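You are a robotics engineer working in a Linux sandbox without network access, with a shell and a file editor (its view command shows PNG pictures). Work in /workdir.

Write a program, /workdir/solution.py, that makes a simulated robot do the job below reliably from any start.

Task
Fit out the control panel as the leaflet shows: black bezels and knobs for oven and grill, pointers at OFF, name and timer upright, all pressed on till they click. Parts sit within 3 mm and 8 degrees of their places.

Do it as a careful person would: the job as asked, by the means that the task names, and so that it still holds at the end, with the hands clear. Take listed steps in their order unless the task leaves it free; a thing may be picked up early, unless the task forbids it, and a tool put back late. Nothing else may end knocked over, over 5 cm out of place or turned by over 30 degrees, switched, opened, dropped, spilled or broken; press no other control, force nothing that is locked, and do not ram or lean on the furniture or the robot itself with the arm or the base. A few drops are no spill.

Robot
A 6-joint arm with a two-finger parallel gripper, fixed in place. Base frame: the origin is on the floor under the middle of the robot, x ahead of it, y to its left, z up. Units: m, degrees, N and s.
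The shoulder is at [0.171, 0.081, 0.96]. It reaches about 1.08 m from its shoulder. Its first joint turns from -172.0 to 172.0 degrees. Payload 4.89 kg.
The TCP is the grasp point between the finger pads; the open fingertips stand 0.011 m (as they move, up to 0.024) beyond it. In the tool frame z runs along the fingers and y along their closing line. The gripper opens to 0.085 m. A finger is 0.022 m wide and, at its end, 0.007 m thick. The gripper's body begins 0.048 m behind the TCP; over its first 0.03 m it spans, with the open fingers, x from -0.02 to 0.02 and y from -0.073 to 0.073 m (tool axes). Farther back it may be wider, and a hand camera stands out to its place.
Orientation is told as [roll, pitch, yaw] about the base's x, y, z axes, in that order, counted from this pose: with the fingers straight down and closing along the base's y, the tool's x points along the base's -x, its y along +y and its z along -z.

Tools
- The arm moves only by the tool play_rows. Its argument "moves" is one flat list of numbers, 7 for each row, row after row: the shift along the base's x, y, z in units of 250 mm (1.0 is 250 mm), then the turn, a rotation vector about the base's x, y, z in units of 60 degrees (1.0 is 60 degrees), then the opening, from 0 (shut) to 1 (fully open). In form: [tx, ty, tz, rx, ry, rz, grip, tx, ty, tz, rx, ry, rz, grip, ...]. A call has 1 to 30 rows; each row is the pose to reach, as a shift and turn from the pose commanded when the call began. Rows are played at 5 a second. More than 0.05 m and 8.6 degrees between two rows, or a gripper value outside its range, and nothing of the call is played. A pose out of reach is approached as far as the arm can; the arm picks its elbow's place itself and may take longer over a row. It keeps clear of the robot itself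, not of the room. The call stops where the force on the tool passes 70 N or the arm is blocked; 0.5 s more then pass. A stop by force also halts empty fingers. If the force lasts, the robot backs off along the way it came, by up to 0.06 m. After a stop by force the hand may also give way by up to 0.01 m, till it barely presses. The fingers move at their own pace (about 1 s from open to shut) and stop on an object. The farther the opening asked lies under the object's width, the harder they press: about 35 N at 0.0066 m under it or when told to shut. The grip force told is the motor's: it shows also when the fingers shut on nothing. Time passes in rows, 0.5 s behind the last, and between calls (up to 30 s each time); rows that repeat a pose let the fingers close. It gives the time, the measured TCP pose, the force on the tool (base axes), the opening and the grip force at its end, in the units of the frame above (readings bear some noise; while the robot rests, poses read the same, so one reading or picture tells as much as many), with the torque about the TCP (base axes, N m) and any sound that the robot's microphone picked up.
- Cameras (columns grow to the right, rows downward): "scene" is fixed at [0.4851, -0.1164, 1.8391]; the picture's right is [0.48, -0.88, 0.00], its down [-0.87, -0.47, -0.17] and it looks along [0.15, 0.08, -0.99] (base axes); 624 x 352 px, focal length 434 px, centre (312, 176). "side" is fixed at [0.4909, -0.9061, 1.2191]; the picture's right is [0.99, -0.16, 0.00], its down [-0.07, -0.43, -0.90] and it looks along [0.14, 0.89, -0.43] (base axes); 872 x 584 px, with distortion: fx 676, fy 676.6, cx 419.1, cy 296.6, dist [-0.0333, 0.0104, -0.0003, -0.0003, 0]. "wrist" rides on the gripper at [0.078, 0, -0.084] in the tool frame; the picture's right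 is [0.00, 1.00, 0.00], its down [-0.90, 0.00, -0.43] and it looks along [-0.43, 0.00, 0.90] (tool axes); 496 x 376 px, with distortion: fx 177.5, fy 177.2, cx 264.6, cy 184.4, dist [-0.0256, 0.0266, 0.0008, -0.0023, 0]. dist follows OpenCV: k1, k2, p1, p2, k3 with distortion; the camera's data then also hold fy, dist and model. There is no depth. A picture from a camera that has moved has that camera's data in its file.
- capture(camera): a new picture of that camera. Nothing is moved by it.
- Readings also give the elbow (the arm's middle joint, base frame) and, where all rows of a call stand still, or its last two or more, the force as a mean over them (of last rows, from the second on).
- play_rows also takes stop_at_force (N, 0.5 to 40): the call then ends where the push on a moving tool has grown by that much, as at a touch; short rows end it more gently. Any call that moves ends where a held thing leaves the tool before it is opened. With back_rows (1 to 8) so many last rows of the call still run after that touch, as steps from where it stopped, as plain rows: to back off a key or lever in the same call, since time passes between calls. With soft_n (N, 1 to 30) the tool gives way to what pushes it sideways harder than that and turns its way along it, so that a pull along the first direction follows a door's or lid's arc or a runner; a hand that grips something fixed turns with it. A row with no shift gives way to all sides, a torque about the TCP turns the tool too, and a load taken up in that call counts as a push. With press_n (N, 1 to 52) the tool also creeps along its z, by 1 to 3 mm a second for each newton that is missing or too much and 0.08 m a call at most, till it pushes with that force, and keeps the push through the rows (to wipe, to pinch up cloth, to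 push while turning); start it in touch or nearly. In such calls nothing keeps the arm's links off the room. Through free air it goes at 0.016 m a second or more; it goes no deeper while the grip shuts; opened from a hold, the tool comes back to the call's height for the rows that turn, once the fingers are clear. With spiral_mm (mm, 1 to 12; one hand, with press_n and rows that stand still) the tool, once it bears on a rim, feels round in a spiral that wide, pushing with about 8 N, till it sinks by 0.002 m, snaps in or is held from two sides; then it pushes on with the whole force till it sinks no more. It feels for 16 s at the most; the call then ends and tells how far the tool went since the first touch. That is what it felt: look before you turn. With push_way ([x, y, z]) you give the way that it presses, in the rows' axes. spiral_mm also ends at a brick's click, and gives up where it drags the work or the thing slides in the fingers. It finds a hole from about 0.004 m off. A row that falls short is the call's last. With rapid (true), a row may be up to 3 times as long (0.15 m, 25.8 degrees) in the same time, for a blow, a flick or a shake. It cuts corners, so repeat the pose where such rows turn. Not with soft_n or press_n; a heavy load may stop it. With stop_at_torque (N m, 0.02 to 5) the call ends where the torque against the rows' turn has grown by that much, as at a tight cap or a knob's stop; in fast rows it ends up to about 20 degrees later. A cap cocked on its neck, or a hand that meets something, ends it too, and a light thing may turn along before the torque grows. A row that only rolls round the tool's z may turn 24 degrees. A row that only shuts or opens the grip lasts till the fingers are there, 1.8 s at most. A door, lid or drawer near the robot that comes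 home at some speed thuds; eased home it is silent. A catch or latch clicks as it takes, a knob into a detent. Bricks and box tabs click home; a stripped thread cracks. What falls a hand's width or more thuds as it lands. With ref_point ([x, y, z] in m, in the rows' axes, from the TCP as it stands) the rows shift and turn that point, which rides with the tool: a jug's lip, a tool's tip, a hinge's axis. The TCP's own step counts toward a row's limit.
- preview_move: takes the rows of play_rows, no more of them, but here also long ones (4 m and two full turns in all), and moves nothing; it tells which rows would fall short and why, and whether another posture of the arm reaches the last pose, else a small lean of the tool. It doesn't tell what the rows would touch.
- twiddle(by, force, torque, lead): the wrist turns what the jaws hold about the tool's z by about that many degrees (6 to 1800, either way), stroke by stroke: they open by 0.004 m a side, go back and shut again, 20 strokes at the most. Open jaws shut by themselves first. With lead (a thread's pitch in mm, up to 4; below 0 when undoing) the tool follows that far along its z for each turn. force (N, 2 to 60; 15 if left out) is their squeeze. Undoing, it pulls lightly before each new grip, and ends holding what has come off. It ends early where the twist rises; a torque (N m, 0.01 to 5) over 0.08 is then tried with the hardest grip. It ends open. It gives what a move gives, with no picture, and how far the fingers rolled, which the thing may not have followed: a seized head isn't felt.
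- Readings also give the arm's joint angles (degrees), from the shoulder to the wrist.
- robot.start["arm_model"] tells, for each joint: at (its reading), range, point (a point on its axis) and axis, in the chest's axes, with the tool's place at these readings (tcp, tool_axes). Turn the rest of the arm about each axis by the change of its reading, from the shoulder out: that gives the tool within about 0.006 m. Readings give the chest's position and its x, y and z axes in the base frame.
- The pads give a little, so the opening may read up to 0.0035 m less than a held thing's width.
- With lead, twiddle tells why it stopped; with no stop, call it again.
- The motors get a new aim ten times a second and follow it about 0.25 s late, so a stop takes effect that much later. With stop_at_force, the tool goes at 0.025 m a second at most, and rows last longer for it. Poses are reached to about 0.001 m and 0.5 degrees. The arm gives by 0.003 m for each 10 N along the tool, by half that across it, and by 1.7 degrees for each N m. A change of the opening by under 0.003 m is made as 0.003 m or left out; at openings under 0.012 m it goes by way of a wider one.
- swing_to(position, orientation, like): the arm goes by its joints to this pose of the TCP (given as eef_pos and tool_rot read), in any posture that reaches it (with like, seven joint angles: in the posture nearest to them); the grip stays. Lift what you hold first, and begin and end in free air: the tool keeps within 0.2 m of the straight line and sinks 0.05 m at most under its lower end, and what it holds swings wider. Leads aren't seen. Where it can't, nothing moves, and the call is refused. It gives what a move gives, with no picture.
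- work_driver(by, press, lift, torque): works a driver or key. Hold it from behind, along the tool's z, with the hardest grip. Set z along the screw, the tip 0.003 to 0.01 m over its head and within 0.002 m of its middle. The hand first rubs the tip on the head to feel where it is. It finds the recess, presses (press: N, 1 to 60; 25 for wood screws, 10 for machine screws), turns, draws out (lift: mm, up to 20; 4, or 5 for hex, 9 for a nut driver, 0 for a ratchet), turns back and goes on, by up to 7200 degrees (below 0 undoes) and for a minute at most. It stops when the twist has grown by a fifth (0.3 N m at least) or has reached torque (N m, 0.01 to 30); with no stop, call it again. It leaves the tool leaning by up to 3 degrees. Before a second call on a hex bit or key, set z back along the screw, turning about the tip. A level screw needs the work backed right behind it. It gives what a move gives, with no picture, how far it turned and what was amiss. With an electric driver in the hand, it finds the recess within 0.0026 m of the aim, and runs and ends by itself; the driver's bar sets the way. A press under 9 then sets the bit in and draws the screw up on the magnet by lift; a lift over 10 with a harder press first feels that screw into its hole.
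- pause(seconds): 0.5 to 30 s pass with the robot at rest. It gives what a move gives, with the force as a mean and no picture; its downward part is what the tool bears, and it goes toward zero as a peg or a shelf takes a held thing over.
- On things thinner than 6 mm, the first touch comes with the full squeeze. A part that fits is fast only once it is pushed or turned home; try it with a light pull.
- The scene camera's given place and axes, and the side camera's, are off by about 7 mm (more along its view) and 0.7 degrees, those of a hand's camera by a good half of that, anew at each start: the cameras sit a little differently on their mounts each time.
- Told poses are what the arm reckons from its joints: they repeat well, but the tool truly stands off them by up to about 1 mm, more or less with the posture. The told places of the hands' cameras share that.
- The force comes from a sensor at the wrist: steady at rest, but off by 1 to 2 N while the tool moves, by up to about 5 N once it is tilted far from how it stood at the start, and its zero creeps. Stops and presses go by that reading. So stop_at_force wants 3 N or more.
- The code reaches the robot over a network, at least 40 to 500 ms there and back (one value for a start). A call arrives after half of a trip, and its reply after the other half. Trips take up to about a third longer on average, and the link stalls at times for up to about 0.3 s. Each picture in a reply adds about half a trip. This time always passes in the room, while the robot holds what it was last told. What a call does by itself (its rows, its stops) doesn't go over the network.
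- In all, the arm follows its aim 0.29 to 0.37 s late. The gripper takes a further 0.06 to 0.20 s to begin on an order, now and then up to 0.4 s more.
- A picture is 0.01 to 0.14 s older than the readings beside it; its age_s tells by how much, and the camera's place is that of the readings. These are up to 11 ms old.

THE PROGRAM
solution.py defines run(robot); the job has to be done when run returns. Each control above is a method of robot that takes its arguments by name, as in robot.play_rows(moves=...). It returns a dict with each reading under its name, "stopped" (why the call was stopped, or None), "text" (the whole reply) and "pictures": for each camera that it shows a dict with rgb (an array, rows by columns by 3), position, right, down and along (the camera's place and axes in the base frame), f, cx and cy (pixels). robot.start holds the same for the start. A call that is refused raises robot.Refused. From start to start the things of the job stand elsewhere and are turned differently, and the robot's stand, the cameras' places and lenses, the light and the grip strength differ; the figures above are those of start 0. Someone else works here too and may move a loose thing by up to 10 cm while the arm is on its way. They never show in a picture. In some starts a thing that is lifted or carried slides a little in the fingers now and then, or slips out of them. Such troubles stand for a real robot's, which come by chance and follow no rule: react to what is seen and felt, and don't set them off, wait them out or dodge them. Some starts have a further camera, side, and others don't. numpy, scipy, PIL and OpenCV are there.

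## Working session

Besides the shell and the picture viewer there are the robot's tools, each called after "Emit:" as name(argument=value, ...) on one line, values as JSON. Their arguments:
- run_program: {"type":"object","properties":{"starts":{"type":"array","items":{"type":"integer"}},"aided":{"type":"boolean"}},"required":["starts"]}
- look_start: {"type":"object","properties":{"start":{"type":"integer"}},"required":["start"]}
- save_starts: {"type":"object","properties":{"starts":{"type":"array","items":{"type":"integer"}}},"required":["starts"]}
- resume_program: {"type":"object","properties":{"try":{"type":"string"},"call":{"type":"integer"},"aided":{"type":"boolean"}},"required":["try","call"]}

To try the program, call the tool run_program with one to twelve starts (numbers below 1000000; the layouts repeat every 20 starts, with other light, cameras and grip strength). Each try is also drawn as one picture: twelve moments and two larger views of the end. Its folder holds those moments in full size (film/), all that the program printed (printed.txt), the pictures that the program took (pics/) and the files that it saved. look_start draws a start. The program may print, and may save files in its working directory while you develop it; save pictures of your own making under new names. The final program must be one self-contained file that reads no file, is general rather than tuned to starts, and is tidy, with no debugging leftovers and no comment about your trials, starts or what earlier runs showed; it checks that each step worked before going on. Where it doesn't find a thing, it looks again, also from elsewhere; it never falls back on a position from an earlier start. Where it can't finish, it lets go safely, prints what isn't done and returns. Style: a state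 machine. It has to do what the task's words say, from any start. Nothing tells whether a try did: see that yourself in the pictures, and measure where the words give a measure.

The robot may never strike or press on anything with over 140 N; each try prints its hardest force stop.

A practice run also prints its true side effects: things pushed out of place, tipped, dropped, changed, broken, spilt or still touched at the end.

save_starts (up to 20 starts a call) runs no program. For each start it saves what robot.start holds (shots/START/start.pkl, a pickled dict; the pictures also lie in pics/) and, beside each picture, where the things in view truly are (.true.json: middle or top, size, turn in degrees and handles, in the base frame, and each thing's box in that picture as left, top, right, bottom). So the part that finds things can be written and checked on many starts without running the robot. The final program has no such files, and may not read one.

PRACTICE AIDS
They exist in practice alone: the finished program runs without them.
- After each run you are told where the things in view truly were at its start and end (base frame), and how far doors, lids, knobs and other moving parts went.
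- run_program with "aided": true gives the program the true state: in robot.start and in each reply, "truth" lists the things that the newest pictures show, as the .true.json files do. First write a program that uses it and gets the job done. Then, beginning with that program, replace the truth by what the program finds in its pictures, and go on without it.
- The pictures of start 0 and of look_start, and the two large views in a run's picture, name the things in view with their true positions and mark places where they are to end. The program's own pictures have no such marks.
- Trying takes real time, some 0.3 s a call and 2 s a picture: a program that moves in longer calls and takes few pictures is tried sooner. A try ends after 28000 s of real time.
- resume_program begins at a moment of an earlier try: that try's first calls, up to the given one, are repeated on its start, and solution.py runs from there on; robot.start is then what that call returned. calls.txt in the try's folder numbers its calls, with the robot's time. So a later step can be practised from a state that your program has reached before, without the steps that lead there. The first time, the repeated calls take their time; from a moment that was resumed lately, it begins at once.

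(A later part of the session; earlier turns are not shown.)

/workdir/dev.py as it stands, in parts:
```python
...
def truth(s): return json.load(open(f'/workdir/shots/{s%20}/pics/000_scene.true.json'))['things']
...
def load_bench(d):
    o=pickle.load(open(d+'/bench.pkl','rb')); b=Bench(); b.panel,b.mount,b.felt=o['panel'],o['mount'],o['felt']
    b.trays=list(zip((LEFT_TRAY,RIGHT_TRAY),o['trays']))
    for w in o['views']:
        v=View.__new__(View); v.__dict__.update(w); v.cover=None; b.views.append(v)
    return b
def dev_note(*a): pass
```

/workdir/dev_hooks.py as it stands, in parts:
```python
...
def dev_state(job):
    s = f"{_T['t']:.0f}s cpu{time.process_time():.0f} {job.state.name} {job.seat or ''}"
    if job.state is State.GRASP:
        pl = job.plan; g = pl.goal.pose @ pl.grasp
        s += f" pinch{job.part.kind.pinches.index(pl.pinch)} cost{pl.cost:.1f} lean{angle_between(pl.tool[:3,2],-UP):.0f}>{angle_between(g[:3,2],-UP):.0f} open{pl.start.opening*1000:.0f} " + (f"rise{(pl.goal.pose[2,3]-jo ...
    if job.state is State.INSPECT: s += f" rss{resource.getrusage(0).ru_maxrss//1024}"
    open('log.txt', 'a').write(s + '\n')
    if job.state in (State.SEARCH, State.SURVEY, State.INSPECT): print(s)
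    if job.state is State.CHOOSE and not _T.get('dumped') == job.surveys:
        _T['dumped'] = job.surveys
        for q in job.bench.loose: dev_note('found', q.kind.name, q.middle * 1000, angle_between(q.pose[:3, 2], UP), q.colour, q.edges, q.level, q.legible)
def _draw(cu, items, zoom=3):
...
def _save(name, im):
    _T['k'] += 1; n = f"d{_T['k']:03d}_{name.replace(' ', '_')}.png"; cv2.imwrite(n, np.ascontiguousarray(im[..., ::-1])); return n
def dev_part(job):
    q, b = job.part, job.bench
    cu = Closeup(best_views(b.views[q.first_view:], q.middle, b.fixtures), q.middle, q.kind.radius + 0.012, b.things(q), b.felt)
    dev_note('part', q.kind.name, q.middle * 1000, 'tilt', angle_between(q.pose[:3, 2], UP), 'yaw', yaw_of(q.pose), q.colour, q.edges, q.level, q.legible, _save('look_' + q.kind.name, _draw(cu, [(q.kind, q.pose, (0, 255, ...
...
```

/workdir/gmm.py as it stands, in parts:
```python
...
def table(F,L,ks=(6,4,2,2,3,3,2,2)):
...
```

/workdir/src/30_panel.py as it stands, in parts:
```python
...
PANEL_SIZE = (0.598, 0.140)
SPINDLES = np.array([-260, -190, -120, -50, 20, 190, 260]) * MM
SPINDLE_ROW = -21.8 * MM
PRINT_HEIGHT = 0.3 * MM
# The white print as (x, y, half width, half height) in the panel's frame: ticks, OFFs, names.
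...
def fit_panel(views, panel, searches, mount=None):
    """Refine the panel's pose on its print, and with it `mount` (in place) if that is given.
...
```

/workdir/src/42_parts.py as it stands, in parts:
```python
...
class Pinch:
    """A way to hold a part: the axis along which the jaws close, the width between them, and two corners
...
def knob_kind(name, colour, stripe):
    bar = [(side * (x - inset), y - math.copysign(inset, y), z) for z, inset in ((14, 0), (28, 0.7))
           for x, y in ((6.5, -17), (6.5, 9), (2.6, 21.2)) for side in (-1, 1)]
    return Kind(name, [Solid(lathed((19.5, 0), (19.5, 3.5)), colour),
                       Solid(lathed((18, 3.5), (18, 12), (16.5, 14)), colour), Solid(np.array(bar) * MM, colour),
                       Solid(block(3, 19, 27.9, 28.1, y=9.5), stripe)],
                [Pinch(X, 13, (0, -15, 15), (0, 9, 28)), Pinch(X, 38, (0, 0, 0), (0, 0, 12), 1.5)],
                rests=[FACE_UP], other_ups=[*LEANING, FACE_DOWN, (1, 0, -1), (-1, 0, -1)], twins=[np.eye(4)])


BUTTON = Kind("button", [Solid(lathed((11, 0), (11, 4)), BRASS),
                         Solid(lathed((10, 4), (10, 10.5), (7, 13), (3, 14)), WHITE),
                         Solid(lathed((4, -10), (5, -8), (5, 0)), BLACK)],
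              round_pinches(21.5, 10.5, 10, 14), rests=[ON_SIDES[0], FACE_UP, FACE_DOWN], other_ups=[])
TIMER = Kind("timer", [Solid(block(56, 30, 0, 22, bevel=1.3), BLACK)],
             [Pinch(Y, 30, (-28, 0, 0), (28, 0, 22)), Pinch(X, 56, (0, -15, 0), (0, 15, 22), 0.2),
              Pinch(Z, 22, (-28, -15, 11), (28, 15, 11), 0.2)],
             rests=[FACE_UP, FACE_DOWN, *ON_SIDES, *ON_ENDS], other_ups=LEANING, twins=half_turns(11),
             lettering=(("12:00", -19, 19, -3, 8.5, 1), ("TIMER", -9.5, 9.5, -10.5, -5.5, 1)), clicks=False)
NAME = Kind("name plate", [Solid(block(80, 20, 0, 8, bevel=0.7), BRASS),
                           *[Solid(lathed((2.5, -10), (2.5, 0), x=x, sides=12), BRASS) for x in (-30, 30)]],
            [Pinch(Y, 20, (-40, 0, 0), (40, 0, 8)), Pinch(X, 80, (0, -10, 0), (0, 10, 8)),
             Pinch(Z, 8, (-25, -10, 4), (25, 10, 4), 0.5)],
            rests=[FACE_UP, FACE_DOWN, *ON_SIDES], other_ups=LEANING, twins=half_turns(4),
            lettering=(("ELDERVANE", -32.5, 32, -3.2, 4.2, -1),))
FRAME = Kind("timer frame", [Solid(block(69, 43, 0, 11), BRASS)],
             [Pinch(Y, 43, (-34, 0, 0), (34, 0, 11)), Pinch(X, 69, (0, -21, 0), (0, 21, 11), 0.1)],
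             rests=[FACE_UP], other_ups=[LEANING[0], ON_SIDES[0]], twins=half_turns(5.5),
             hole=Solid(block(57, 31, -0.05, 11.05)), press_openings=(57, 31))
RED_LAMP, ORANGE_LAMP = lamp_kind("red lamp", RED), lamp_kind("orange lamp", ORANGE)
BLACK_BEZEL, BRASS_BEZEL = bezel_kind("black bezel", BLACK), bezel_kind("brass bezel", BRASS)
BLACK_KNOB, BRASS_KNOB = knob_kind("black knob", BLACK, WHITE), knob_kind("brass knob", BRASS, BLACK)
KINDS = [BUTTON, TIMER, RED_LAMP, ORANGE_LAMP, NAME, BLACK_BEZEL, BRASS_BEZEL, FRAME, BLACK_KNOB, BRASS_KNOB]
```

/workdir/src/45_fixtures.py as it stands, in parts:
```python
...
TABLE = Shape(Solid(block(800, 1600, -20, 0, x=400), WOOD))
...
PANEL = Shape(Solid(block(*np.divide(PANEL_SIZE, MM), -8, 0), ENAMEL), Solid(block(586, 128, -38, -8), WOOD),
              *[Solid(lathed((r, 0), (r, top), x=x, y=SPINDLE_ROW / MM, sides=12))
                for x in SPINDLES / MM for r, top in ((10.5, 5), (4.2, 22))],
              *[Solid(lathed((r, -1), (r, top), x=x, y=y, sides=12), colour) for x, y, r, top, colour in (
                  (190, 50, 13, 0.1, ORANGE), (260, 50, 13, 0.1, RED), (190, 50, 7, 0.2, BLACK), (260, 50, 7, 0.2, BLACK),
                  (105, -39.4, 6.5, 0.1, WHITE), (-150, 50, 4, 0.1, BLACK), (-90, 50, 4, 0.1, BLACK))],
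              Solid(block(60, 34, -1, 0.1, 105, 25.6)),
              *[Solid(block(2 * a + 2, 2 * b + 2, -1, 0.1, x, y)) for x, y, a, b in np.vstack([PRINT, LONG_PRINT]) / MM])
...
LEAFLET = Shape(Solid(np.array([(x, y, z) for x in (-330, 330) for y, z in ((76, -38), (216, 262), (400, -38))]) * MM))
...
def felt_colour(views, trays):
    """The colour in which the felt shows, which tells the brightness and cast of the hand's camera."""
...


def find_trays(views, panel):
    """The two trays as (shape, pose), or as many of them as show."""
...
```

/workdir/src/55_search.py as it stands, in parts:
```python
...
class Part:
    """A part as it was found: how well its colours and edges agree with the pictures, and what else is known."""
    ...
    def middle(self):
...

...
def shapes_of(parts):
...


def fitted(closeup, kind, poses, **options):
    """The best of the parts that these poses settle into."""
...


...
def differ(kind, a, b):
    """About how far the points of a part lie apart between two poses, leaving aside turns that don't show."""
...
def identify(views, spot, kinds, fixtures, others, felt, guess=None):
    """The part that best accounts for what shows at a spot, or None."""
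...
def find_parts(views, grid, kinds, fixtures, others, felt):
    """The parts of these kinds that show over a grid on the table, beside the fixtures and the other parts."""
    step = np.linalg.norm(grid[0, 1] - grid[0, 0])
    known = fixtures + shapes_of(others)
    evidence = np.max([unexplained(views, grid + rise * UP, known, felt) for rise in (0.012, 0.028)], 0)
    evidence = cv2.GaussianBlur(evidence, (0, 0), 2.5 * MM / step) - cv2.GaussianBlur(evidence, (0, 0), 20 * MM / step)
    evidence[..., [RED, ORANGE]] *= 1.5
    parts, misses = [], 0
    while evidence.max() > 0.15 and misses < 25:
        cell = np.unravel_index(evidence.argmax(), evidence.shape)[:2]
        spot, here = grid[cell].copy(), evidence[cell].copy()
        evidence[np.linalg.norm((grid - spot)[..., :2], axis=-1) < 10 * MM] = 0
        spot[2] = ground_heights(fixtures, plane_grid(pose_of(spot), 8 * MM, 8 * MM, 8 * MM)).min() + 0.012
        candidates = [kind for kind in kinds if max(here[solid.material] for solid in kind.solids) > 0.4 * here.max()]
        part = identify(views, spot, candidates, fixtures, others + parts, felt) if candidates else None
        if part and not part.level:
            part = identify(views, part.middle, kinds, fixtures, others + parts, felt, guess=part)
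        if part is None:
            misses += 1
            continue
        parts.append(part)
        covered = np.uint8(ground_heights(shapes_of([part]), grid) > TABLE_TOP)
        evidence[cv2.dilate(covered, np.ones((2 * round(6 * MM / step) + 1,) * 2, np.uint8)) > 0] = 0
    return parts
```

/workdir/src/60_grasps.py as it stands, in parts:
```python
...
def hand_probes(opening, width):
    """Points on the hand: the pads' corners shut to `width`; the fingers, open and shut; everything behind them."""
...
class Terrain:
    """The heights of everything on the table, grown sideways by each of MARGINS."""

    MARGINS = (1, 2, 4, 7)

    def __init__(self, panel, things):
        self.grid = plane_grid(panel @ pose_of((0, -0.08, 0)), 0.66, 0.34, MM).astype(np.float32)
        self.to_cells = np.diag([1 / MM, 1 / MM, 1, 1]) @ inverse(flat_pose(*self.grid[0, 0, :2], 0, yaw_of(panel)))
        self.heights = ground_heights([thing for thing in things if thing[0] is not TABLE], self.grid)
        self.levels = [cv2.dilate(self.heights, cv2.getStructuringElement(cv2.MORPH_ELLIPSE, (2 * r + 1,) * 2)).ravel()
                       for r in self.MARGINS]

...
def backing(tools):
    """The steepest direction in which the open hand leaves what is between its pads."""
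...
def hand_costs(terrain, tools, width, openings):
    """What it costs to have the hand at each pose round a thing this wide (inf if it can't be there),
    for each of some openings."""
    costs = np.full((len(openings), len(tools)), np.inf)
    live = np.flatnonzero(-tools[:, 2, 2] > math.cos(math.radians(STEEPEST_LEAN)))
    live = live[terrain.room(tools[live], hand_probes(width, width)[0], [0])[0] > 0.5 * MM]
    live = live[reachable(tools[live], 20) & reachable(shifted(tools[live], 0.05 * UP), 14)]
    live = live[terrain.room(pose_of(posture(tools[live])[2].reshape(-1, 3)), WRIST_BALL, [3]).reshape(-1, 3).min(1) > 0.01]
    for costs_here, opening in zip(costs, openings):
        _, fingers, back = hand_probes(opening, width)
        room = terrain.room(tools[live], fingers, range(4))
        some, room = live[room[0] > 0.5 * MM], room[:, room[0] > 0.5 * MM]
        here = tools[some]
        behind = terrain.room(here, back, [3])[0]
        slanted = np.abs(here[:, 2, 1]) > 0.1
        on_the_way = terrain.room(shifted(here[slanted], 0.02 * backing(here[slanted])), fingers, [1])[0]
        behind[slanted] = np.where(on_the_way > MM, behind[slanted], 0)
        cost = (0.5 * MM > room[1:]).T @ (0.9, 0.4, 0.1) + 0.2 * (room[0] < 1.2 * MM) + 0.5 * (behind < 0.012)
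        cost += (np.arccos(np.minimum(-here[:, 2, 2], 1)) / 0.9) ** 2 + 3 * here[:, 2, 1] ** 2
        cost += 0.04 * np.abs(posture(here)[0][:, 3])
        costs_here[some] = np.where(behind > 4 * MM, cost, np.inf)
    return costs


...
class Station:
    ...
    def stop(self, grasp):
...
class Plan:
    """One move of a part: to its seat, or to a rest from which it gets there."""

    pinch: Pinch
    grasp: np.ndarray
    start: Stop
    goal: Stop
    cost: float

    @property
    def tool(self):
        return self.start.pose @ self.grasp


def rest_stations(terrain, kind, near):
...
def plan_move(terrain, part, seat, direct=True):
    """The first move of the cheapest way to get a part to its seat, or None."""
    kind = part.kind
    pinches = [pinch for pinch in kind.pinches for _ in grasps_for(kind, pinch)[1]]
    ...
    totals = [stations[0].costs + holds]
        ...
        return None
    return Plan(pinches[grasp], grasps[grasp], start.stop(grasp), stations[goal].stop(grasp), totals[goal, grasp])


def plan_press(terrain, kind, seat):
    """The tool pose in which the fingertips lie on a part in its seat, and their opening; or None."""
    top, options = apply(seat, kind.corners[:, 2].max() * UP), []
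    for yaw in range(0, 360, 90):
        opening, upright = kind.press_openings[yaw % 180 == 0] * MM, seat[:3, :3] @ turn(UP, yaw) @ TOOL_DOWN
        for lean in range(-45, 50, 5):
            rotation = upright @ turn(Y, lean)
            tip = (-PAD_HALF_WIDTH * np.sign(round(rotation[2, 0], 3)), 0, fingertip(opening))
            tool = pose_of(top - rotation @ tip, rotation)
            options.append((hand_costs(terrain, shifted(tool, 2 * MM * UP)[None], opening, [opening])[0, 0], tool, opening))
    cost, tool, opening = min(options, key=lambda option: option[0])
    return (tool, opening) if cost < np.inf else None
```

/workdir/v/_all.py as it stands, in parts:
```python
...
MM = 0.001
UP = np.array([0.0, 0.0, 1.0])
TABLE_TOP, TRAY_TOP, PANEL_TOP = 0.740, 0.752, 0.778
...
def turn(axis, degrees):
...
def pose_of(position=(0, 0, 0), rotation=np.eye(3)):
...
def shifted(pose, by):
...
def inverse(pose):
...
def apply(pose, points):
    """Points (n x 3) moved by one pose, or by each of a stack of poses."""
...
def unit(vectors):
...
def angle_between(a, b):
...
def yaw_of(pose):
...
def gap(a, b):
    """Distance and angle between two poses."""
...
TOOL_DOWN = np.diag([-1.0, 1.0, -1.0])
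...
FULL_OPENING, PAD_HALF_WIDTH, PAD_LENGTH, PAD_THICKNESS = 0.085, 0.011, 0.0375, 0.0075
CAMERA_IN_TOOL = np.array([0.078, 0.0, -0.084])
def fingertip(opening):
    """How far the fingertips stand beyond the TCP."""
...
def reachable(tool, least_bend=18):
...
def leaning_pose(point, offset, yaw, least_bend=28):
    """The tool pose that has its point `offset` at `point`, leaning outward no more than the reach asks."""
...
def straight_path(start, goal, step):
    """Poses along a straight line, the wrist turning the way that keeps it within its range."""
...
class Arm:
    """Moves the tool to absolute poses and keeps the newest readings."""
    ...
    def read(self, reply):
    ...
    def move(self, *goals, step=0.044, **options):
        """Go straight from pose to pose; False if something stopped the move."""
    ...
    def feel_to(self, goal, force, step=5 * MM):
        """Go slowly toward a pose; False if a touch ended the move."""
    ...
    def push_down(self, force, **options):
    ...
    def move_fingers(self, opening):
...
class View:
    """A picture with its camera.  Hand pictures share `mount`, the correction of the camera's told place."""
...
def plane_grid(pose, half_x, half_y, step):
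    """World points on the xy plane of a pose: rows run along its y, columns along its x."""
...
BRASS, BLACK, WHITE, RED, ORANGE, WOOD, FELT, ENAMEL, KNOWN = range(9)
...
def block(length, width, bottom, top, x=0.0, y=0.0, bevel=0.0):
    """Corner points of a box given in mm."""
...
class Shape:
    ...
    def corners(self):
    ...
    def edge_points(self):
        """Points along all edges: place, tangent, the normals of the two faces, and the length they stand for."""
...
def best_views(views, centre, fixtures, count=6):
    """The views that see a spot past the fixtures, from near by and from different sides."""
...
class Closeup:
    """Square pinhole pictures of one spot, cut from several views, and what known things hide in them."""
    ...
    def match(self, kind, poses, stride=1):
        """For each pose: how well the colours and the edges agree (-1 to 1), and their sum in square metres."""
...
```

View /workdir/v/a.png

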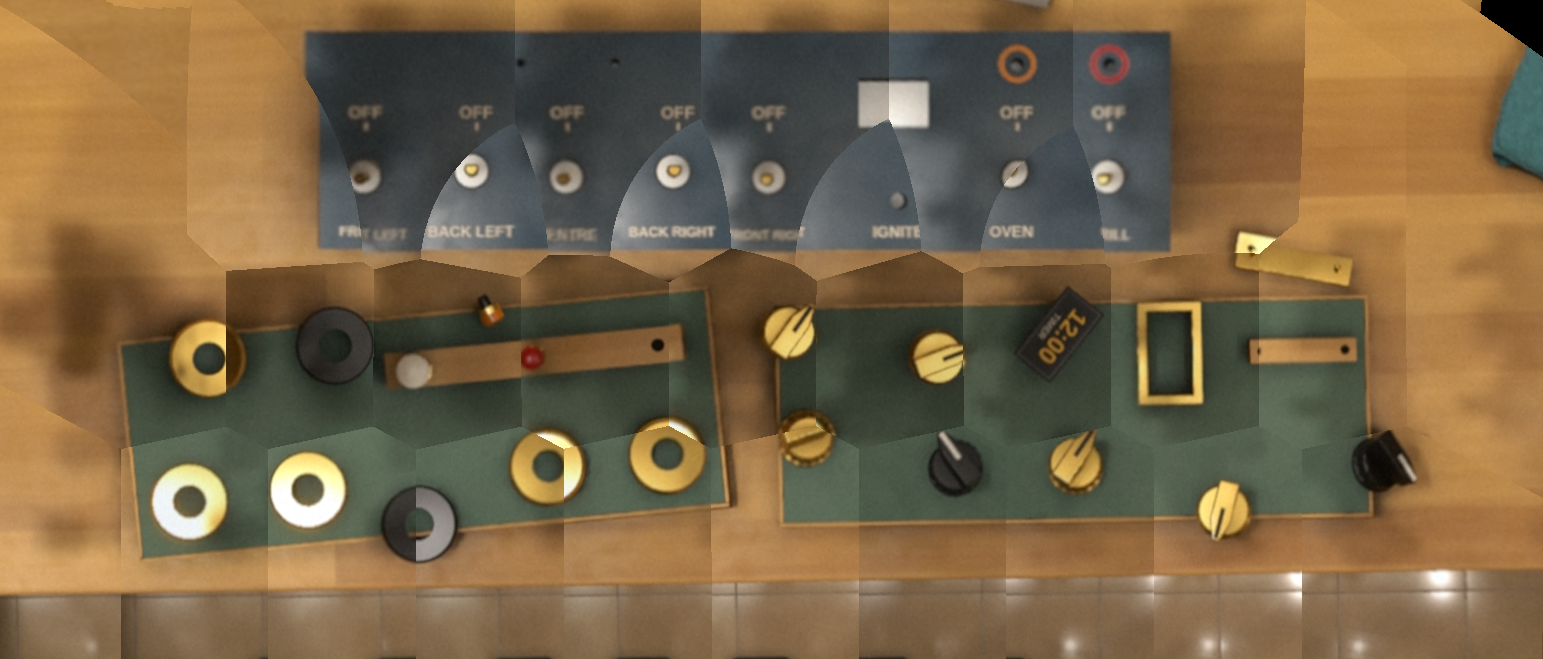

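```bash
cd /workdir; cp -r src src_v1; python3 - <<'EOF'
def sub(f,a,b):
    s=open(f).read(); assert s.count(a)==1,(f,a,s.count(a)); open(f,'w').write(s.replace(a,b))
sub('src/42_parts.py','''[Pinch(X, 13, (0, -15, 15), (0, 9, 28)), Pinch(X, 38, (0, 0, 0), (0, 0, 12), 1.5)],''',
'''[Pinch(X, 13, (0, -15, 15), (0, 9, 28)),
                 *[Pinch(turn(Z, angle) @ X, 38, (0, 0, 0), (0, 0, 12), 1.5) for angle in (0, -28, 28, -55, 55)]],''')
g='src/60_grasps.py'
sub(g,'''    """The heights of everything on the table, grown sideways by each of MARGINS."""''',
'''    """The heights of everything on the table, grown sideways by each of MARGINS, and the tool poses that failed."""''')
sub(g,'''    def __init__(self, panel, things):
''','''    def __init__(self, panel, things, mishaps=()):
        self.mishaps = mishaps
''')
sub(g,'''        costs_here[some] = np.where(behind''','''        for mishap in terrain.mishaps:
            alike = (here[:, :3, 2] @ mishap[:3, 2] > 0.98) & (np.abs(here[:, :3, 1] @ mishap[:3, 1]) > 0.95)
            cost += 0.6 * alike * (np.linalg.norm((here - mishap)[:, :3, 3], axis=1) < 0.02)
        costs_here[some] = np.where(behind''')
sub(g,'''    pinch: Pinch
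    grasp: np.ndarray
''','''    pinch: Pinch
    number: int
    grasp: np.ndarray
''')
sub(g,"return Plan(pinches[grasp], grasps[grasp], start.stop(grasp), stations[goal].stop(grasp), totals[goal, grasp])",
'''return Plan(pinches[grasp], grasp, grasps[grasp], start.stop(grasp), stations[goal].stop(grasp), totals[goal, grasp])


def plan_rest(terrain, kind, plan, near):
    """Where to put down a part that is in the hand; where it came from, if there is no better place."""
    stations = [station for station in rest_stations(terrain, kind, near) if station.costs[plan.number] < np.inf]
    if not stations:
        return plan.start
    return min(stations, key=lambda station: station.costs[plan.number]).stop(plan.number)''')
s=open(g).read(); i=s.index('def plan_press')
s=s[:i]+'''def plan_press(terrain, kind, seat):
    """The tool pose in which the fingertips lie on a part in its seat, and their opening."""
    top, options = apply(seat, kind.corners[:, 2].max() * UP), []
    for lean in sorted(range(-45, 50, 5), key=abs):
        for yaw in range(0, 360, 90):
            opening = kind.press_openings[yaw % 180 == 0] * MM
            rotation = seat[:3, :3] @ turn(UP, yaw) @ TOOL_DOWN @ turn(Y, lean)
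            tip = (-PAD_HALF_WIDTH * np.sign(round(rotation[2, 0], 3)), 0, fingertip(opening))
            tool = pose_of(top - rotation @ tip, rotation)
            cost = hand_costs(terrain, shifted(tool, 2 * MM * UP)[None], opening, [opening])[0, 0]
            options.append((cost, not reachable(tool), tool, opening))
    return min(options, key=lambda option: option[:2])[2:]
'''
open(g,'w').write(s)
sub('src/55_search.py',"for rise in (0.012, 0.028)], 0)","for rise in (0.012, 0.028, 0.046)], 0)")
EOF
cat > src/70_bench.py <<'EOF'


# ---------------------------------------------------------------- what is known of the table

@dataclass(eq=False)
class Seat:
    """The place of a part in the panel's frame (mm), the leaflet's step that fills it, and how far that has got."""

    step: int
    kind: Kind
    place: tuple
    tries: int = 0
    clicked: bool = False
    filled: bool = False
    inspected: bool = False
    in_doubt: bool = False

    def __str__(self):
        return f"{self.kind.name} at {self.place[0]:.0f} mm along the panel"


def leaflet_order():
    """The seats in the order of the leaflet's steps; oven and grill are the two on the right."""
    dials = [((x, SPINDLE_ROW / MM), x > 100) for x in SPINDLES[::-1] / MM]
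    return [Seat(2, BUTTON, (*BUTTON_HOLE, 0)), Seat(2, TIMER, (*TIMER_POCKET, -12)), Seat(2, RED_LAMP, (260, 50, 0)),
            Seat(2, ORANGE_LAMP, (190, 50, 0)), Seat(2, NAME, (-120, 50, 0)),
            *[Seat(3, BLACK_BEZEL if black else BRASS_BEZEL, (*spindle, 0)) for spindle, black in dials],
            Seat(3, FRAME, (*TIMER_POCKET, 0)),
            *[Seat(4, BLACK_KNOB if black else BRASS_KNOB, (*spindle, 9)) for spindle, black in dials]]


class Bench:
    """The pictures taken so far, and the fixtures and parts found in them."""

    def __init__(self):
        self.seats, self.loose, self.views, self.trays, self.mishaps = leaflet_order(), [], [], [], []
        self.mount, self.panel, self.felt = np.eye(4), None, None

    def seat_pose(self, seat):
        return self.panel @ pose_of(np.array(seat.place) * MM)

    def seat_for(self, kind):
        return next(seat for seat in self.seats if seat.kind is kind and not seat.filled)

    def ready(self, seat):
        """Whether what goes under this seat's part is in place."""
        return all(other.filled for other in self.seats if other.place[:2] == seat.place[:2] and other.step < seat.step)

    @property
    def fixtures(self):
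        """The table, the panel with what is fitted to it, the leaflet and the trays, as (shape, pose)."""
        front = min([pose[0, 3] for _, pose in self.trays], default=self.panel[0, 3] - 0.2) - 0.115
        return [(TABLE, pose_of((front, self.panel[1, 3], TABLE_TOP))), (PANEL, self.panel), (LEAFLET, self.panel),
                *self.trays, *[(seat.kind, self.seat_pose(seat)) for seat in self.seats if seat.filled]]

    def others(self, part):
        return [other for other in self.loose if other is not part]

    def things(self, without=None):
        return self.fixtures + shapes_of(self.others(without))

    def terrain(self, without=None):
        return Terrain(self.panel, self.things(without), self.mishaps)

    @property
    def wanted(self):
        return [kind for kind in KINDS if any(seat.kind is kind and not seat.filled for seat in self.seats)]

    def take_stock(self, first):
        """Calibrate the camera and find the panel, the trays and the parts in the views from `first` on."""
        if not self.trays:
            views = self.views[first:]
            panel, sightings = fit_panel(views, self.panel, (0.03, 0.008, 0.004), self.mount)
            trays = find_trays(views, panel) if sightings >= 20 else []
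            if len(trays) < 2:
                return False
            self.panel, self.trays, self.felt = panel, trays, felt_colour(views, trays)
        self.loose = []
        self.add_finds(first, self.panel @ pose_of((0.02, -0.13, TABLE_TOP - PANEL_TOP)), 0.58, 0.22)
        return True

    def add_finds(self, first, centre, half_x, half_y):
        grid = plane_grid(centre, half_x, half_y, 2 * MM)
        found = find_parts(self.views[first:], grid, self.wanted, self.fixtures, self.loose, self.felt)
        self.loose += [replace(part, first_view=first) for part in found]

    def refit(self, part, views, **options):
        """The part as these views show it near its known pose; None if too few of them see that place."""
        views = best_views(views, part.middle, self.fixtures)
        if len(views) < 2:
            return None
        closeup = Closeup(views, part.middle, part.kind.radius + 0.012, self.things(part), self.felt)
        return fitted(closeup, part.kind, [part.pose], **options)

    def still_there(self, part, views):
        again = self.refit(part, views)
        if again: dev_note("still", part.kind.name, again.colour, again.edges, differ(part.kind, again.pose, part.pose) / MM)  # DEV
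        return again is None or again.convincing and differ(part.kind, again.pose, part.pose) < 5 * MM

    def review(self, first, spot, reach):
        """Bring the parts round a spot up to date with the views from `first` on."""
        self.loose = [part for part in self.loose
                      if np.linalg.norm((part.middle - spot)[:2]) > reach or self.still_there(part, self.views[first:])]
        self.add_finds(first, pose_of((*spot[:2], TABLE_TOP)), reach, reach)

    def examine(self, part):
        """The part as all views of it show it, in place of what was known; None if they show none."""
        seen = identify(self.views[part.first_view:], part.middle, self.wanted, self.fixtures, self.others(part),
                        self.felt, guess=part)
        self.loose.remove(part)
        if seen:
            self.loose.append(replace(seen, first_view=part.first_view, failures=part.failures))
        return seen and self.loose[-1]

    def inspect(self, seat, views):
        """Put a filled seat in doubt unless these views show its part within 3 mm and 8 degrees of its place."""
        seat.filled, seat.inspected, pose = False, True, self.seat_pose(seat)
        seen = self.refit(Part(seat.kind, pose), views, freedom=np.eye(6)[[0, 1, 5] if seat.kind.twins else [0, 1]])
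        if seen: dev_note("inspected", seat, seen.colour, seen.edges, gap(seen.pose, pose)[0] / MM, gap(seen.pose, pose)[1])  # DEV
        seat.filled = bool(seen and seen.edges > 0.3 and np.less(gap(seen.pose, pose), (3 * MM, 8)).all())
        seat.in_doubt = not seat.filled
EOF
python3 - <<'EOF'
def sub(f,a,b):
    s=open(f).read(); assert s.count(a)==1,(f,a,s.count(a)); open(f,'w').write(s.replace(a,b))
sub('/workdir/src/30_panel.py',"PRINT_HEIGHT = 0.3 * MM","BUTTON_HOLE, TIMER_POCKET = (105, -39.4), (105, 25.6)  # mm\nPRINT_HEIGHT = 0.3 * MM")
sub('/workdir/src/45_fixtures.py',"(105, -39.4, 6.5, 0.1, WHITE)","(*BUTTON_HOLE, 6.5, 0.1, WHITE)")
sub('/workdir/src/45_fixtures.py',"block(60, 34, -1, 0.1, 105, 25.6)","block(60, 34, -1, 0.1, *TIMER_POCKET)")
EOF
cat > src/80_job.py <<'EOF'


# ---------------------------------------------------------------- the state machine

LOOKOUTS = [(0.60, -0.05, 1.05), (0.62, 0.22, 1.05), (0.62, -0.30, 1.05)]
# Rows of camera places in the panel's frame: first x, last x, pictures, y, height over the floor, yaw of the hand.
SURVEY_ROWS = [(-0.31, 0.21, 5, -0.03, 0.94, 0), (0.45, -0.48, 10, -0.27, 0.94, 0),
               (-0.40, 0.53, 10, -0.14, 0.94, 180), (0.31, -0.21, 5, -0.01, 0.98, 180)]
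INSPECTION_ROW = (-0.29, 0.29, 7, -0.06, 0.96, 0)
MOST_TRIES, MOST_SURVEYS = 16, 6
HOVER, HEADROOM, OVER_LOOSE_PARTS = 0.03, 0.012, TRAY_TOP + 0.03
GIVE_PER_NEWTON = 0.5 * MM
NO_LOAD = np.zeros((0, 3))


class State(Enum):
    (FIND_PANEL, SURVEY, CHOOSE, SEARCH, LOOK, GRASP, LIFT, CARRY, GIVE_BACK, SET_DOWN, INSERT, PRESS, INSPECT,
     LEAVE, DONE) = range(15)


class Job:
    """Each state is a method that does one step, checks it and returns the next state."""

    def __init__(self, robot):
        self.robot, self.arm, self.bench = robot, Arm(robot), Bench()
        self.state, self.surveys = State.FIND_PANEL, 0
        self.seat = self.part = self.plan = self.terrain = self.lost_at = None

    def run(self):
        while self.state is not State.DONE:
            dev_state(self)  # DEV
            try:
                self.state = getattr(self, self.state.name.lower())()
            except self.robot.Refused as refusal:
                print("The robot refused a move:", refusal)
                self.state = State.DONE if self.state is State.LEAVE else State.LEAVE

    # ------------------------------------------------------------ moves and pictures

    def picture(self, keep=True):
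        reply = self.robot.capture(camera="wrist")
        view = View(reply["pictures"]["wrist"], self.arm.tool, self.arm.opening, self.bench.mount)
        view.truth = reply.get("truth")  # DEV
        if keep:
            self.bench.views.append(view)
        return view

    def shortfall(self, poses, load):
        """How much higher each pose has to be for the hand and its load to pass safely."""
        openings = (self.arm.opening, self.arm.opening if len(load) else self.arm.grip)
        narrow, wide = sorted(round(opening, 3) for opening in openings)
        poses, points = np.array(poses), np.vstack([*hand_probes(wide, narrow)[1:], load])
        room = self.terrain.room(poses, points, [3])[0]
        return HEADROOM - np.minimum(room, apply(poses, points)[..., 2].min(1) - OVER_LOOSE_PARTS)

    def travel(self, goal, load=NO_LOAD):
        """Go to a pose, or as low over it as is safe, and no higher on the way than it takes; False if stopped."""
        start, goal = self.arm.tool, shifted(goal, max(0, self.shortfall([goal], load)[0]) * UP)
        path = np.array([start] + straight_path(start, goal, 0.01))
        short = self.shortfall(path, load)
        height = (path[:, 2, 3] + short)[short > 0].max(initial=0)
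        over_start, over_goal = (shifted(pose, max(0, height - pose[2, 3]) * UP) for pose in (start, goal))
        return self.arm.move(over_start, over_goal, goal)

    def picture_from(self, camera, yaw):
        """Take a picture with the camera at, or safely over, this place."""
        tool = leaning_pose(camera, CAMERA_IN_TOOL, yaw)
        if tool is not None:
            self.travel(tool)
            self.picture()

    def picture_row(self, row, offset=(0, 0)):
        first_x, last_x, count, y, height, yaw = row
        self.arm.grip = FULL_OPENING
        for x in np.linspace(first_x, last_x, count):
            place = apply(self.bench.panel, (x + offset[0], y + offset[1], height - PANEL_TOP))
            self.picture_from(place, yaw + yaw_of(self.bench.panel))

    def let_go(self, opening):
        self.arm.move_fingers(opening)
        self.arm.move(shifted(self.arm.tool, HOVER * backing(self.arm.tool)))

    def hover(self):
        """Open the fingers for the planned grasp and bring them over it."""
        self.arm.grip = self.plan.start.opening
        return self.travel(shifted(self.plan.tool, (HOVER + 0.01) * backing(self.plan.tool)))

    # ------------------------------------------------------------ helpers for decisions

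    @property
    def gripping(self):
        return self.arm.grip == 0 and self.arm.opening > 3 * MM

    @property
    def held_as_planned(self):
        pinch = self.plan.pinch
        return self.gripping and (pinch.rough or -5 * MM < self.arm.opening - pinch.width * MM < 3 * MM)

    def planned(self, part, aside=False):
        """Plan the next move of a part: toward the seat in hand, or only out of the way."""
        direct = not aside and part.kind is self.seat.kind and part.legible and part.failures % 2 == 0
        seat = self.bench.seat_pose(self.bench.seat_for(part.kind))
        self.part, self.plan = part, plan_move(self.bench.terrain(part), part, seat, direct)
        return self.plan is not None

    def lose(self, place):
        """The part isn't where it should be: look for it round a place."""
        self.lost_at = place
        return State.SEARCH

    # ------------------------------------------------------------ states: finding things

    def find_panel(self):
        views = [View(self.robot.start["pictures"]["scene"])]
        for lookout in LOOKOUTS:
            self.arm.move(pose_of(lookout, TOOL_DOWN))
            views.append(self.picture(keep=False))
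            self.bench.panel = find_panel(views)
            if self.bench.panel is not None:
                return State.SURVEY
        return State.LEAVE

    def survey(self):
        """Picture the panel and both trays, from other places each time."""
        bench, first = self.bench, len(self.bench.views)
        if self.surveys == MOST_SURVEYS:
            return State.CHOOSE if bench.trays else State.LEAVE
        self.terrain = bench.terrain()
        for row in SURVEY_ROWS:
            self.picture_row(row, [(0, 0), (0.05, 0.03), (-0.05, -0.03)][self.surveys % 3])
        self.surveys += 1
        return State.CHOOSE if bench.take_stock(first) else State.SURVEY

    def choose(self):
        """Take the next seat in the leaflet's order, and a part for it, or one that is in that part's way."""
        bench = self.bench
        self.terrain = bench.terrain()
        self.seat = next((seat for seat in bench.seats
                          if not seat.filled and seat.tries < MOST_TRIES and bench.ready(seat)), None)
        step = self.seat.step if self.seat else math.inf
        if any(seat.filled and not seat.inspected and seat.step < step for seat in bench.seats):
            return State.INSPECT
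        if self.seat is None:
            return State.LEAVE
        self.seat.tries += 1
        if self.seat.in_doubt:
            return State.PRESS
        parts = sorted((part for part in bench.loose if part.kind is self.seat.kind),
                       key=lambda part: (part.failures, round(-part.middle[2], 2), -part.edges))
        if not parts:
            self.seat.tries += MOST_TRIES // 4
            return State.SURVEY
        distances = {other: np.linalg.norm(other.middle - parts[0].middle) - other.kind.radius
                     for other in bench.loose if other not in parts and other.kind in bench.wanted}
        neighbours = sorted((other for other in distances if distances[other] < 0.06), key=distances.get)
        if any(self.planned(part) for part in parts + neighbours):
            return State.LOOK
        return self.lose(parts[0].middle)

    def search(self):
        """Picture the surroundings of the place where a part went missing."""
        first, self.terrain, self.arm.grip = len(self.bench.views), self.bench.terrain(), FULL_OPENING
        for x, y in ((0.02, -0.09), (0.02, 0.0), (0.02, 0.09), (-0.12, 0.09), (-0.12, 0.0), (-0.12, -0.09)):
            self.picture_from(np.array([*(self.lost_at[:2] + (x, y)), 0.95]), 0)
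        self.bench.review(first, self.lost_at, 0.15)
        return State.CHOOSE

    def look(self):
        """Picture the part from near by, last from just over it, and plan the grasp on that."""
        bench, kind, spot, first = self.bench, self.part.kind, self.part.middle, len(self.bench.views)
        aside = unit(self.plan.tool[:3, 1] * (1, 1, 0))
        self.arm.grip = self.plan.start.opening
        for side in (-1, 1):
            self.picture_from(spot + 0.07 * side * aside + 0.13 * UP, math.degrees(math.atan2(-aside[0], aside[1])))
        self.hover()
        self.picture()
        bench.review(first, spot, 0.08)
        near = [part for part in bench.loose if part.kind is kind and np.linalg.norm(part.middle - spot) < 0.02]
        part = bench.examine(near[0]) if near else None
        if not part or part.kind is not kind:
            return self.lose(spot)
        dev_part(self, part)  # DEV
        self.terrain = bench.terrain()
        return State.GRASP if self.planned(part) else State.CHOOSE

    # ------------------------------------------------------------ states: moving a part

    def grasp(self):
        arm, plan = self.arm, self.plan
        if self.hover():
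            arm.feel_to(plan.tool, 7)
        if gap(arm.tool, plan.tool)[0] < 2.5 * MM:
            arm.move_fingers(0)
            if self.held_as_planned:
                closing = arm.tool[:3, 1]
                centred = shifted(arm.tool, closing * (closing @ (plan.tool - arm.tool)[:3, 3]))
                plan.grasp = inverse(plan.start.pose) @ centred
                return State.LIFT
        return self.leave_it()

    def leave_it(self):
        """Let go of a part that can't be taken this way, and remember that."""
        self.part.failures += 1
        self.bench.mishaps.append(self.plan.tool)
        self.let_go(self.plan.start.opening)
        return State.CHOOSE

    def lift(self):
        """Draw the part out from under the panel's edge and raise it.  One that is fast in its seat stays there."""
        arm, bench, part = self.arm, self.bench, self.part
        local = apply(inverse(bench.panel) @ part.pose, part.kind.corners)
        under = (local[:, 1] + PANEL_SIZE[1] / 2).max() + 2 * MM
        if under > 0 and local[:, 2].max() < -8 * MM and np.abs(local[:, 0]).min() < PANEL_SIZE[0] / 2:
            arm.feel_to(shifted(arm.tool, MM * UP - under * bench.panel[:3, 1]), 15)
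        if not arm.feel_to(shifted(arm.tool, 0.016 * UP), 12) and self.gripping:
            if part.kind is self.seat.kind and differ(part.kind, part.pose, bench.seat_pose(self.seat)) < 3 * MM:
                self.seat.filled = True
                bench.loose.remove(part)
            return self.leave_it()
        bench.loose.remove(part)
        self.terrain = bench.terrain()
        return State.CARRY

    def carry(self):
        """Bring the part over its goal."""
        arm, plan = self.arm, self.plan
        load = apply(inverse(plan.grasp), self.part.kind.edge_points[0])
        arrived = self.gripping and self.travel(shifted(plan.goal.pose @ plan.grasp, 0.015 * UP), load)
        if not self.gripping:
            return self.lose(arm.tool[:3, 3])
        dev_hand(self)  # DEV
        if not plan.goal.seated:
            return State.SET_DOWN if arrived else State.LEAVE
        return State.INSERT if arrived and self.held_as_planned else State.GIVE_BACK

    def give_back(self):
        """Head for a rest with a part that doesn't go into its seat as it is held."""
        self.bench.mishaps.append(self.plan.goal.pose @ self.plan.grasp)
        self.plan.goal = plan_rest(self.terrain, self.part.kind, self.plan, self.arm.tool[:3, 3])
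        return State.CARRY

    def set_down(self):
        plan = self.plan
        self.arm.feel_to(shifted(plan.goal.pose @ plan.grasp, -2 * MM * UP), 4, 3 * MM)
        self.let_go(plan.goal.opening)
        self.bench.loose.append(Part(self.part.kind, plan.goal.pose, first_view=len(self.bench.views)))
        return State.CHOOSE

    def insert(self):
        """Lower the part into its seat, feeling round for it if it lands on the rim."""
        arm, plan, seat = self.arm, self.plan, self.seat
        goal, clicks = plan.goal.pose @ plan.grasp, arm.clicks
        rise = plan.goal.pose[2, 3] - self.bench.seat_pose(seat)[2, 3]
        low_enough = goal[2, 3] + 2 * MM + max(0, 2 * MM * seat.kind.clicks - rise)
        arm.feel_to(goal, 5, 2.5 * MM)
        for spiral in (4, 8):
            if arm.tool[2, 3] > low_enough and self.gripping and arm.clicks == clicks:
                arm.push_down(10, spiral_mm=spiral)
        dev_note("inserted", (arm.tool[:3, 3] - goal[:3, 3]) / MM)  # DEV
        seat.clicked = arm.clicks > clicks
        if not self.gripping:
            return self.lose(arm.tool[:3, 3])
        if arm.tool[2, 3] > low_enough and not seat.clicked:
            return State.GIVE_BACK
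        self.let_go(plan.goal.opening)
        return State.PRESS

    def press(self):
        """Feel that the part is in its seat, and press it home with the fingertips."""
        arm, seat, clicks = self.arm, self.seat, self.arm.clicks
        pose, force, seat.in_doubt = self.bench.seat_pose(seat), 0, False
        home, arm.grip = plan_press(self.terrain, seat.kind, pose)
        felt = self.travel(shifted(home, 0.014 * UP)) and not arm.feel_to(shifted(home, -4 * MM * UP), 4, 2.5 * MM)
        in_seat = felt and arm.tool[2, 3] < home[2, 3] + 7 * MM
        while in_seat and not seat.filled and force < 45:
            force = max(30, force + 15)
            arm.push_down(force)
            seat.clicked |= arm.clicks > clicks
            dev_note("pressed", force, (arm.tool[:3, 3] - home[:3, 3]) / MM, arm.clicks - clicks)  # DEV
            seat.filled = (seat.clicked or not seat.kind.clicks) and abs(arm.tool[2, 3] - home[2, 3]) < 2.5 * MM
        standing = Part(seat.kind, shifted(pose, max(0, arm.tool[2, 3] - home[2, 3]) * UP), first_view=len(self.bench.views))
        arm.move(shifted(arm.tool, (HOVER + GIVE_PER_NEWTON * force) * UP))
        if seat.filled:
            return State.CHOOSE
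        seat.inspected = False
        if in_seat and self.planned(standing, aside=True):
            self.bench.loose.append(standing)
            self.terrain = self.bench.terrain()
            return State.GRASP
        return self.lose(pose[:3, 3])

    # ------------------------------------------------------------ states: checking and ending

    def inspect(self):
        """See that the parts fitted since the last inspection sit in their places."""
        bench, first = self.bench, len(self.bench.views)
        self.picture_row(INSPECTION_ROW)
        for seat in bench.seats:
            if seat.filled and not seat.inspected:
                bench.inspect(seat, bench.views[first:])
        return State.CHOOSE

    def leave(self):
        """Put down whatever is in the hand and take the hand clear of the table."""
        arm = self.arm
        if self.gripping:
            arm.feel_to(shifted(arm.tool, (TABLE_TOP - arm.tool[2, 3]) * UP), 4)
            self.let_go(min(arm.opening + 0.012, FULL_OPENING))
        if self.terrain:
            self.travel(pose_of(LOOKOUTS[0], TOOL_DOWN))
        return State.DONE


def run(robot):
    job = Job(robot)
    job.run()
    for seat in job.bench.seats:
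        if not seat.filled:
            print("Not done:", seat)
EOF
python3 - <<'EOF'
s=open('/workdir/dev_hooks.py').read()
i=s.index('def dev_part'); 
s=s[:i]+'''def _truth(view, q):
    best = None
    for t in (view.truth.get('things', []) if isinstance(view.truth, dict) else view.truth or []):
        d = np.array(t['centre']) - q.middle
        if q.kind.name.split()[0] in t['name'] and q.kind.name.split()[-1] in t['name'] and (best is None or np.linalg.norm(d) < np.linalg.norm(best[0])): best = (d, t)
    if best and np.linalg.norm(best[0]) < 0.03:
        return ['TRUE d', best[0] / MM, 'tool', best[0] @ view.tool[:3, :3] / MM, 'tilt', best[1]['tilt'], 'yaw', best[1]['yaw'], 'exp yaw', yaw_of(q.pose)]
    return []
def dev_part(job, q):
    b = job.bench
    cu = Closeup(best_views(b.views[q.first_view:], q.middle, b.fixtures), q.middle, q.kind.radius + 0.012, b.things(q), b.felt)
    dev_note('part', q.kind.name, q.middle * 1000, 'tilt', angle_between(q.pose[:3, 2], UP), 'yaw', yaw_of(q.pose), q.colour, q.edges, q.level, q.legible, _save('look_' + q.kind.name, _draw(cu, [(q.kind, q.pose, (0, 255, 255))], 2)), *_truth(b.views[-1], q))
_HAND = []
def dev_hand(job):
    view = job.picture(keep=False); kind = job.part.kind; expected = job.arm.tool @ inverse(job.plan.grasp)
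    cu = Closeup([view], apply(expected, kind.middle), kind.radius + 0.015, job.bench.things(), job.bench.felt, 0.6 * MM)
    n = _save('hand_' + kind.name, _draw(cu, [(kind, expected, (255, 0, 255))]))
    dev_note('hand', kind.name, *[float(x[0]) for x in cu.match(kind, expected[None])[:2]], n, *_truth(view, Part(kind, expected)))
    pickle.dump((kind.name, expected, job.plan.goal.seated, [s.filled for s in job.bench.seats], {k: v for k, v in view.__dict__.items() if k != 'cover'}), open(n[:-3] + 'pkl', 'wb'))
def run(robot):
    job = Job(robot)
    try:
        job.run()
    finally:
        b = job.bench
        pickle.dump(dict(panel=b.panel, mount=b.mount, trays=[p for _, p in b.trays], felt=b.felt), open('bench.pkl', 'wb'))
        with open('views.pkl', 'wb') as f:
            for w in b.views: pickle.dump({k: v for k, v in w.__dict__.items() if k != 'cover'}, f)
    print('undone', [str(s) for s in b.seats if not s.filled], 'tries', [s.tries for s in b.seats], 'rss', resource.getrusage(0).ru_maxrss // 1024)
'''
s=s.replace("    if job.state in (State.SEARCH, State.SURVEY, State.INSPECT): print(s)","    if job.state in (State.SEARCH, State.SURVEY, State.GIVE_BACK, State.LEAVE): print(s.replace(' mm along the panel', ''))")
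s=s.replace("if job.state is State.INSPECT: s +=","if job.state in (State.INSPECT, State.LOOK): s +=")
open('/workdir/dev_hooks.py','w').write(s)
s=open('/workdir/dev.py').read()
s=s.replace('''    for w in o['views']:
''','''    if 'views' not in o:
        o['views']=[]; f=open(d+'/views.pkl','rb')
        while f.peek(1): o['views'].append(pickle.load(f))
    for w in o['views']:
''')
s=s.replace("v.cover=None; b.views.append(v)","v.cover=None; v.mount=b.mount; b.views.append(v)")
open('/workdir/dev.py','w').write(s)
EOF
bash build.sh
```

```text
1868 solution.py
```

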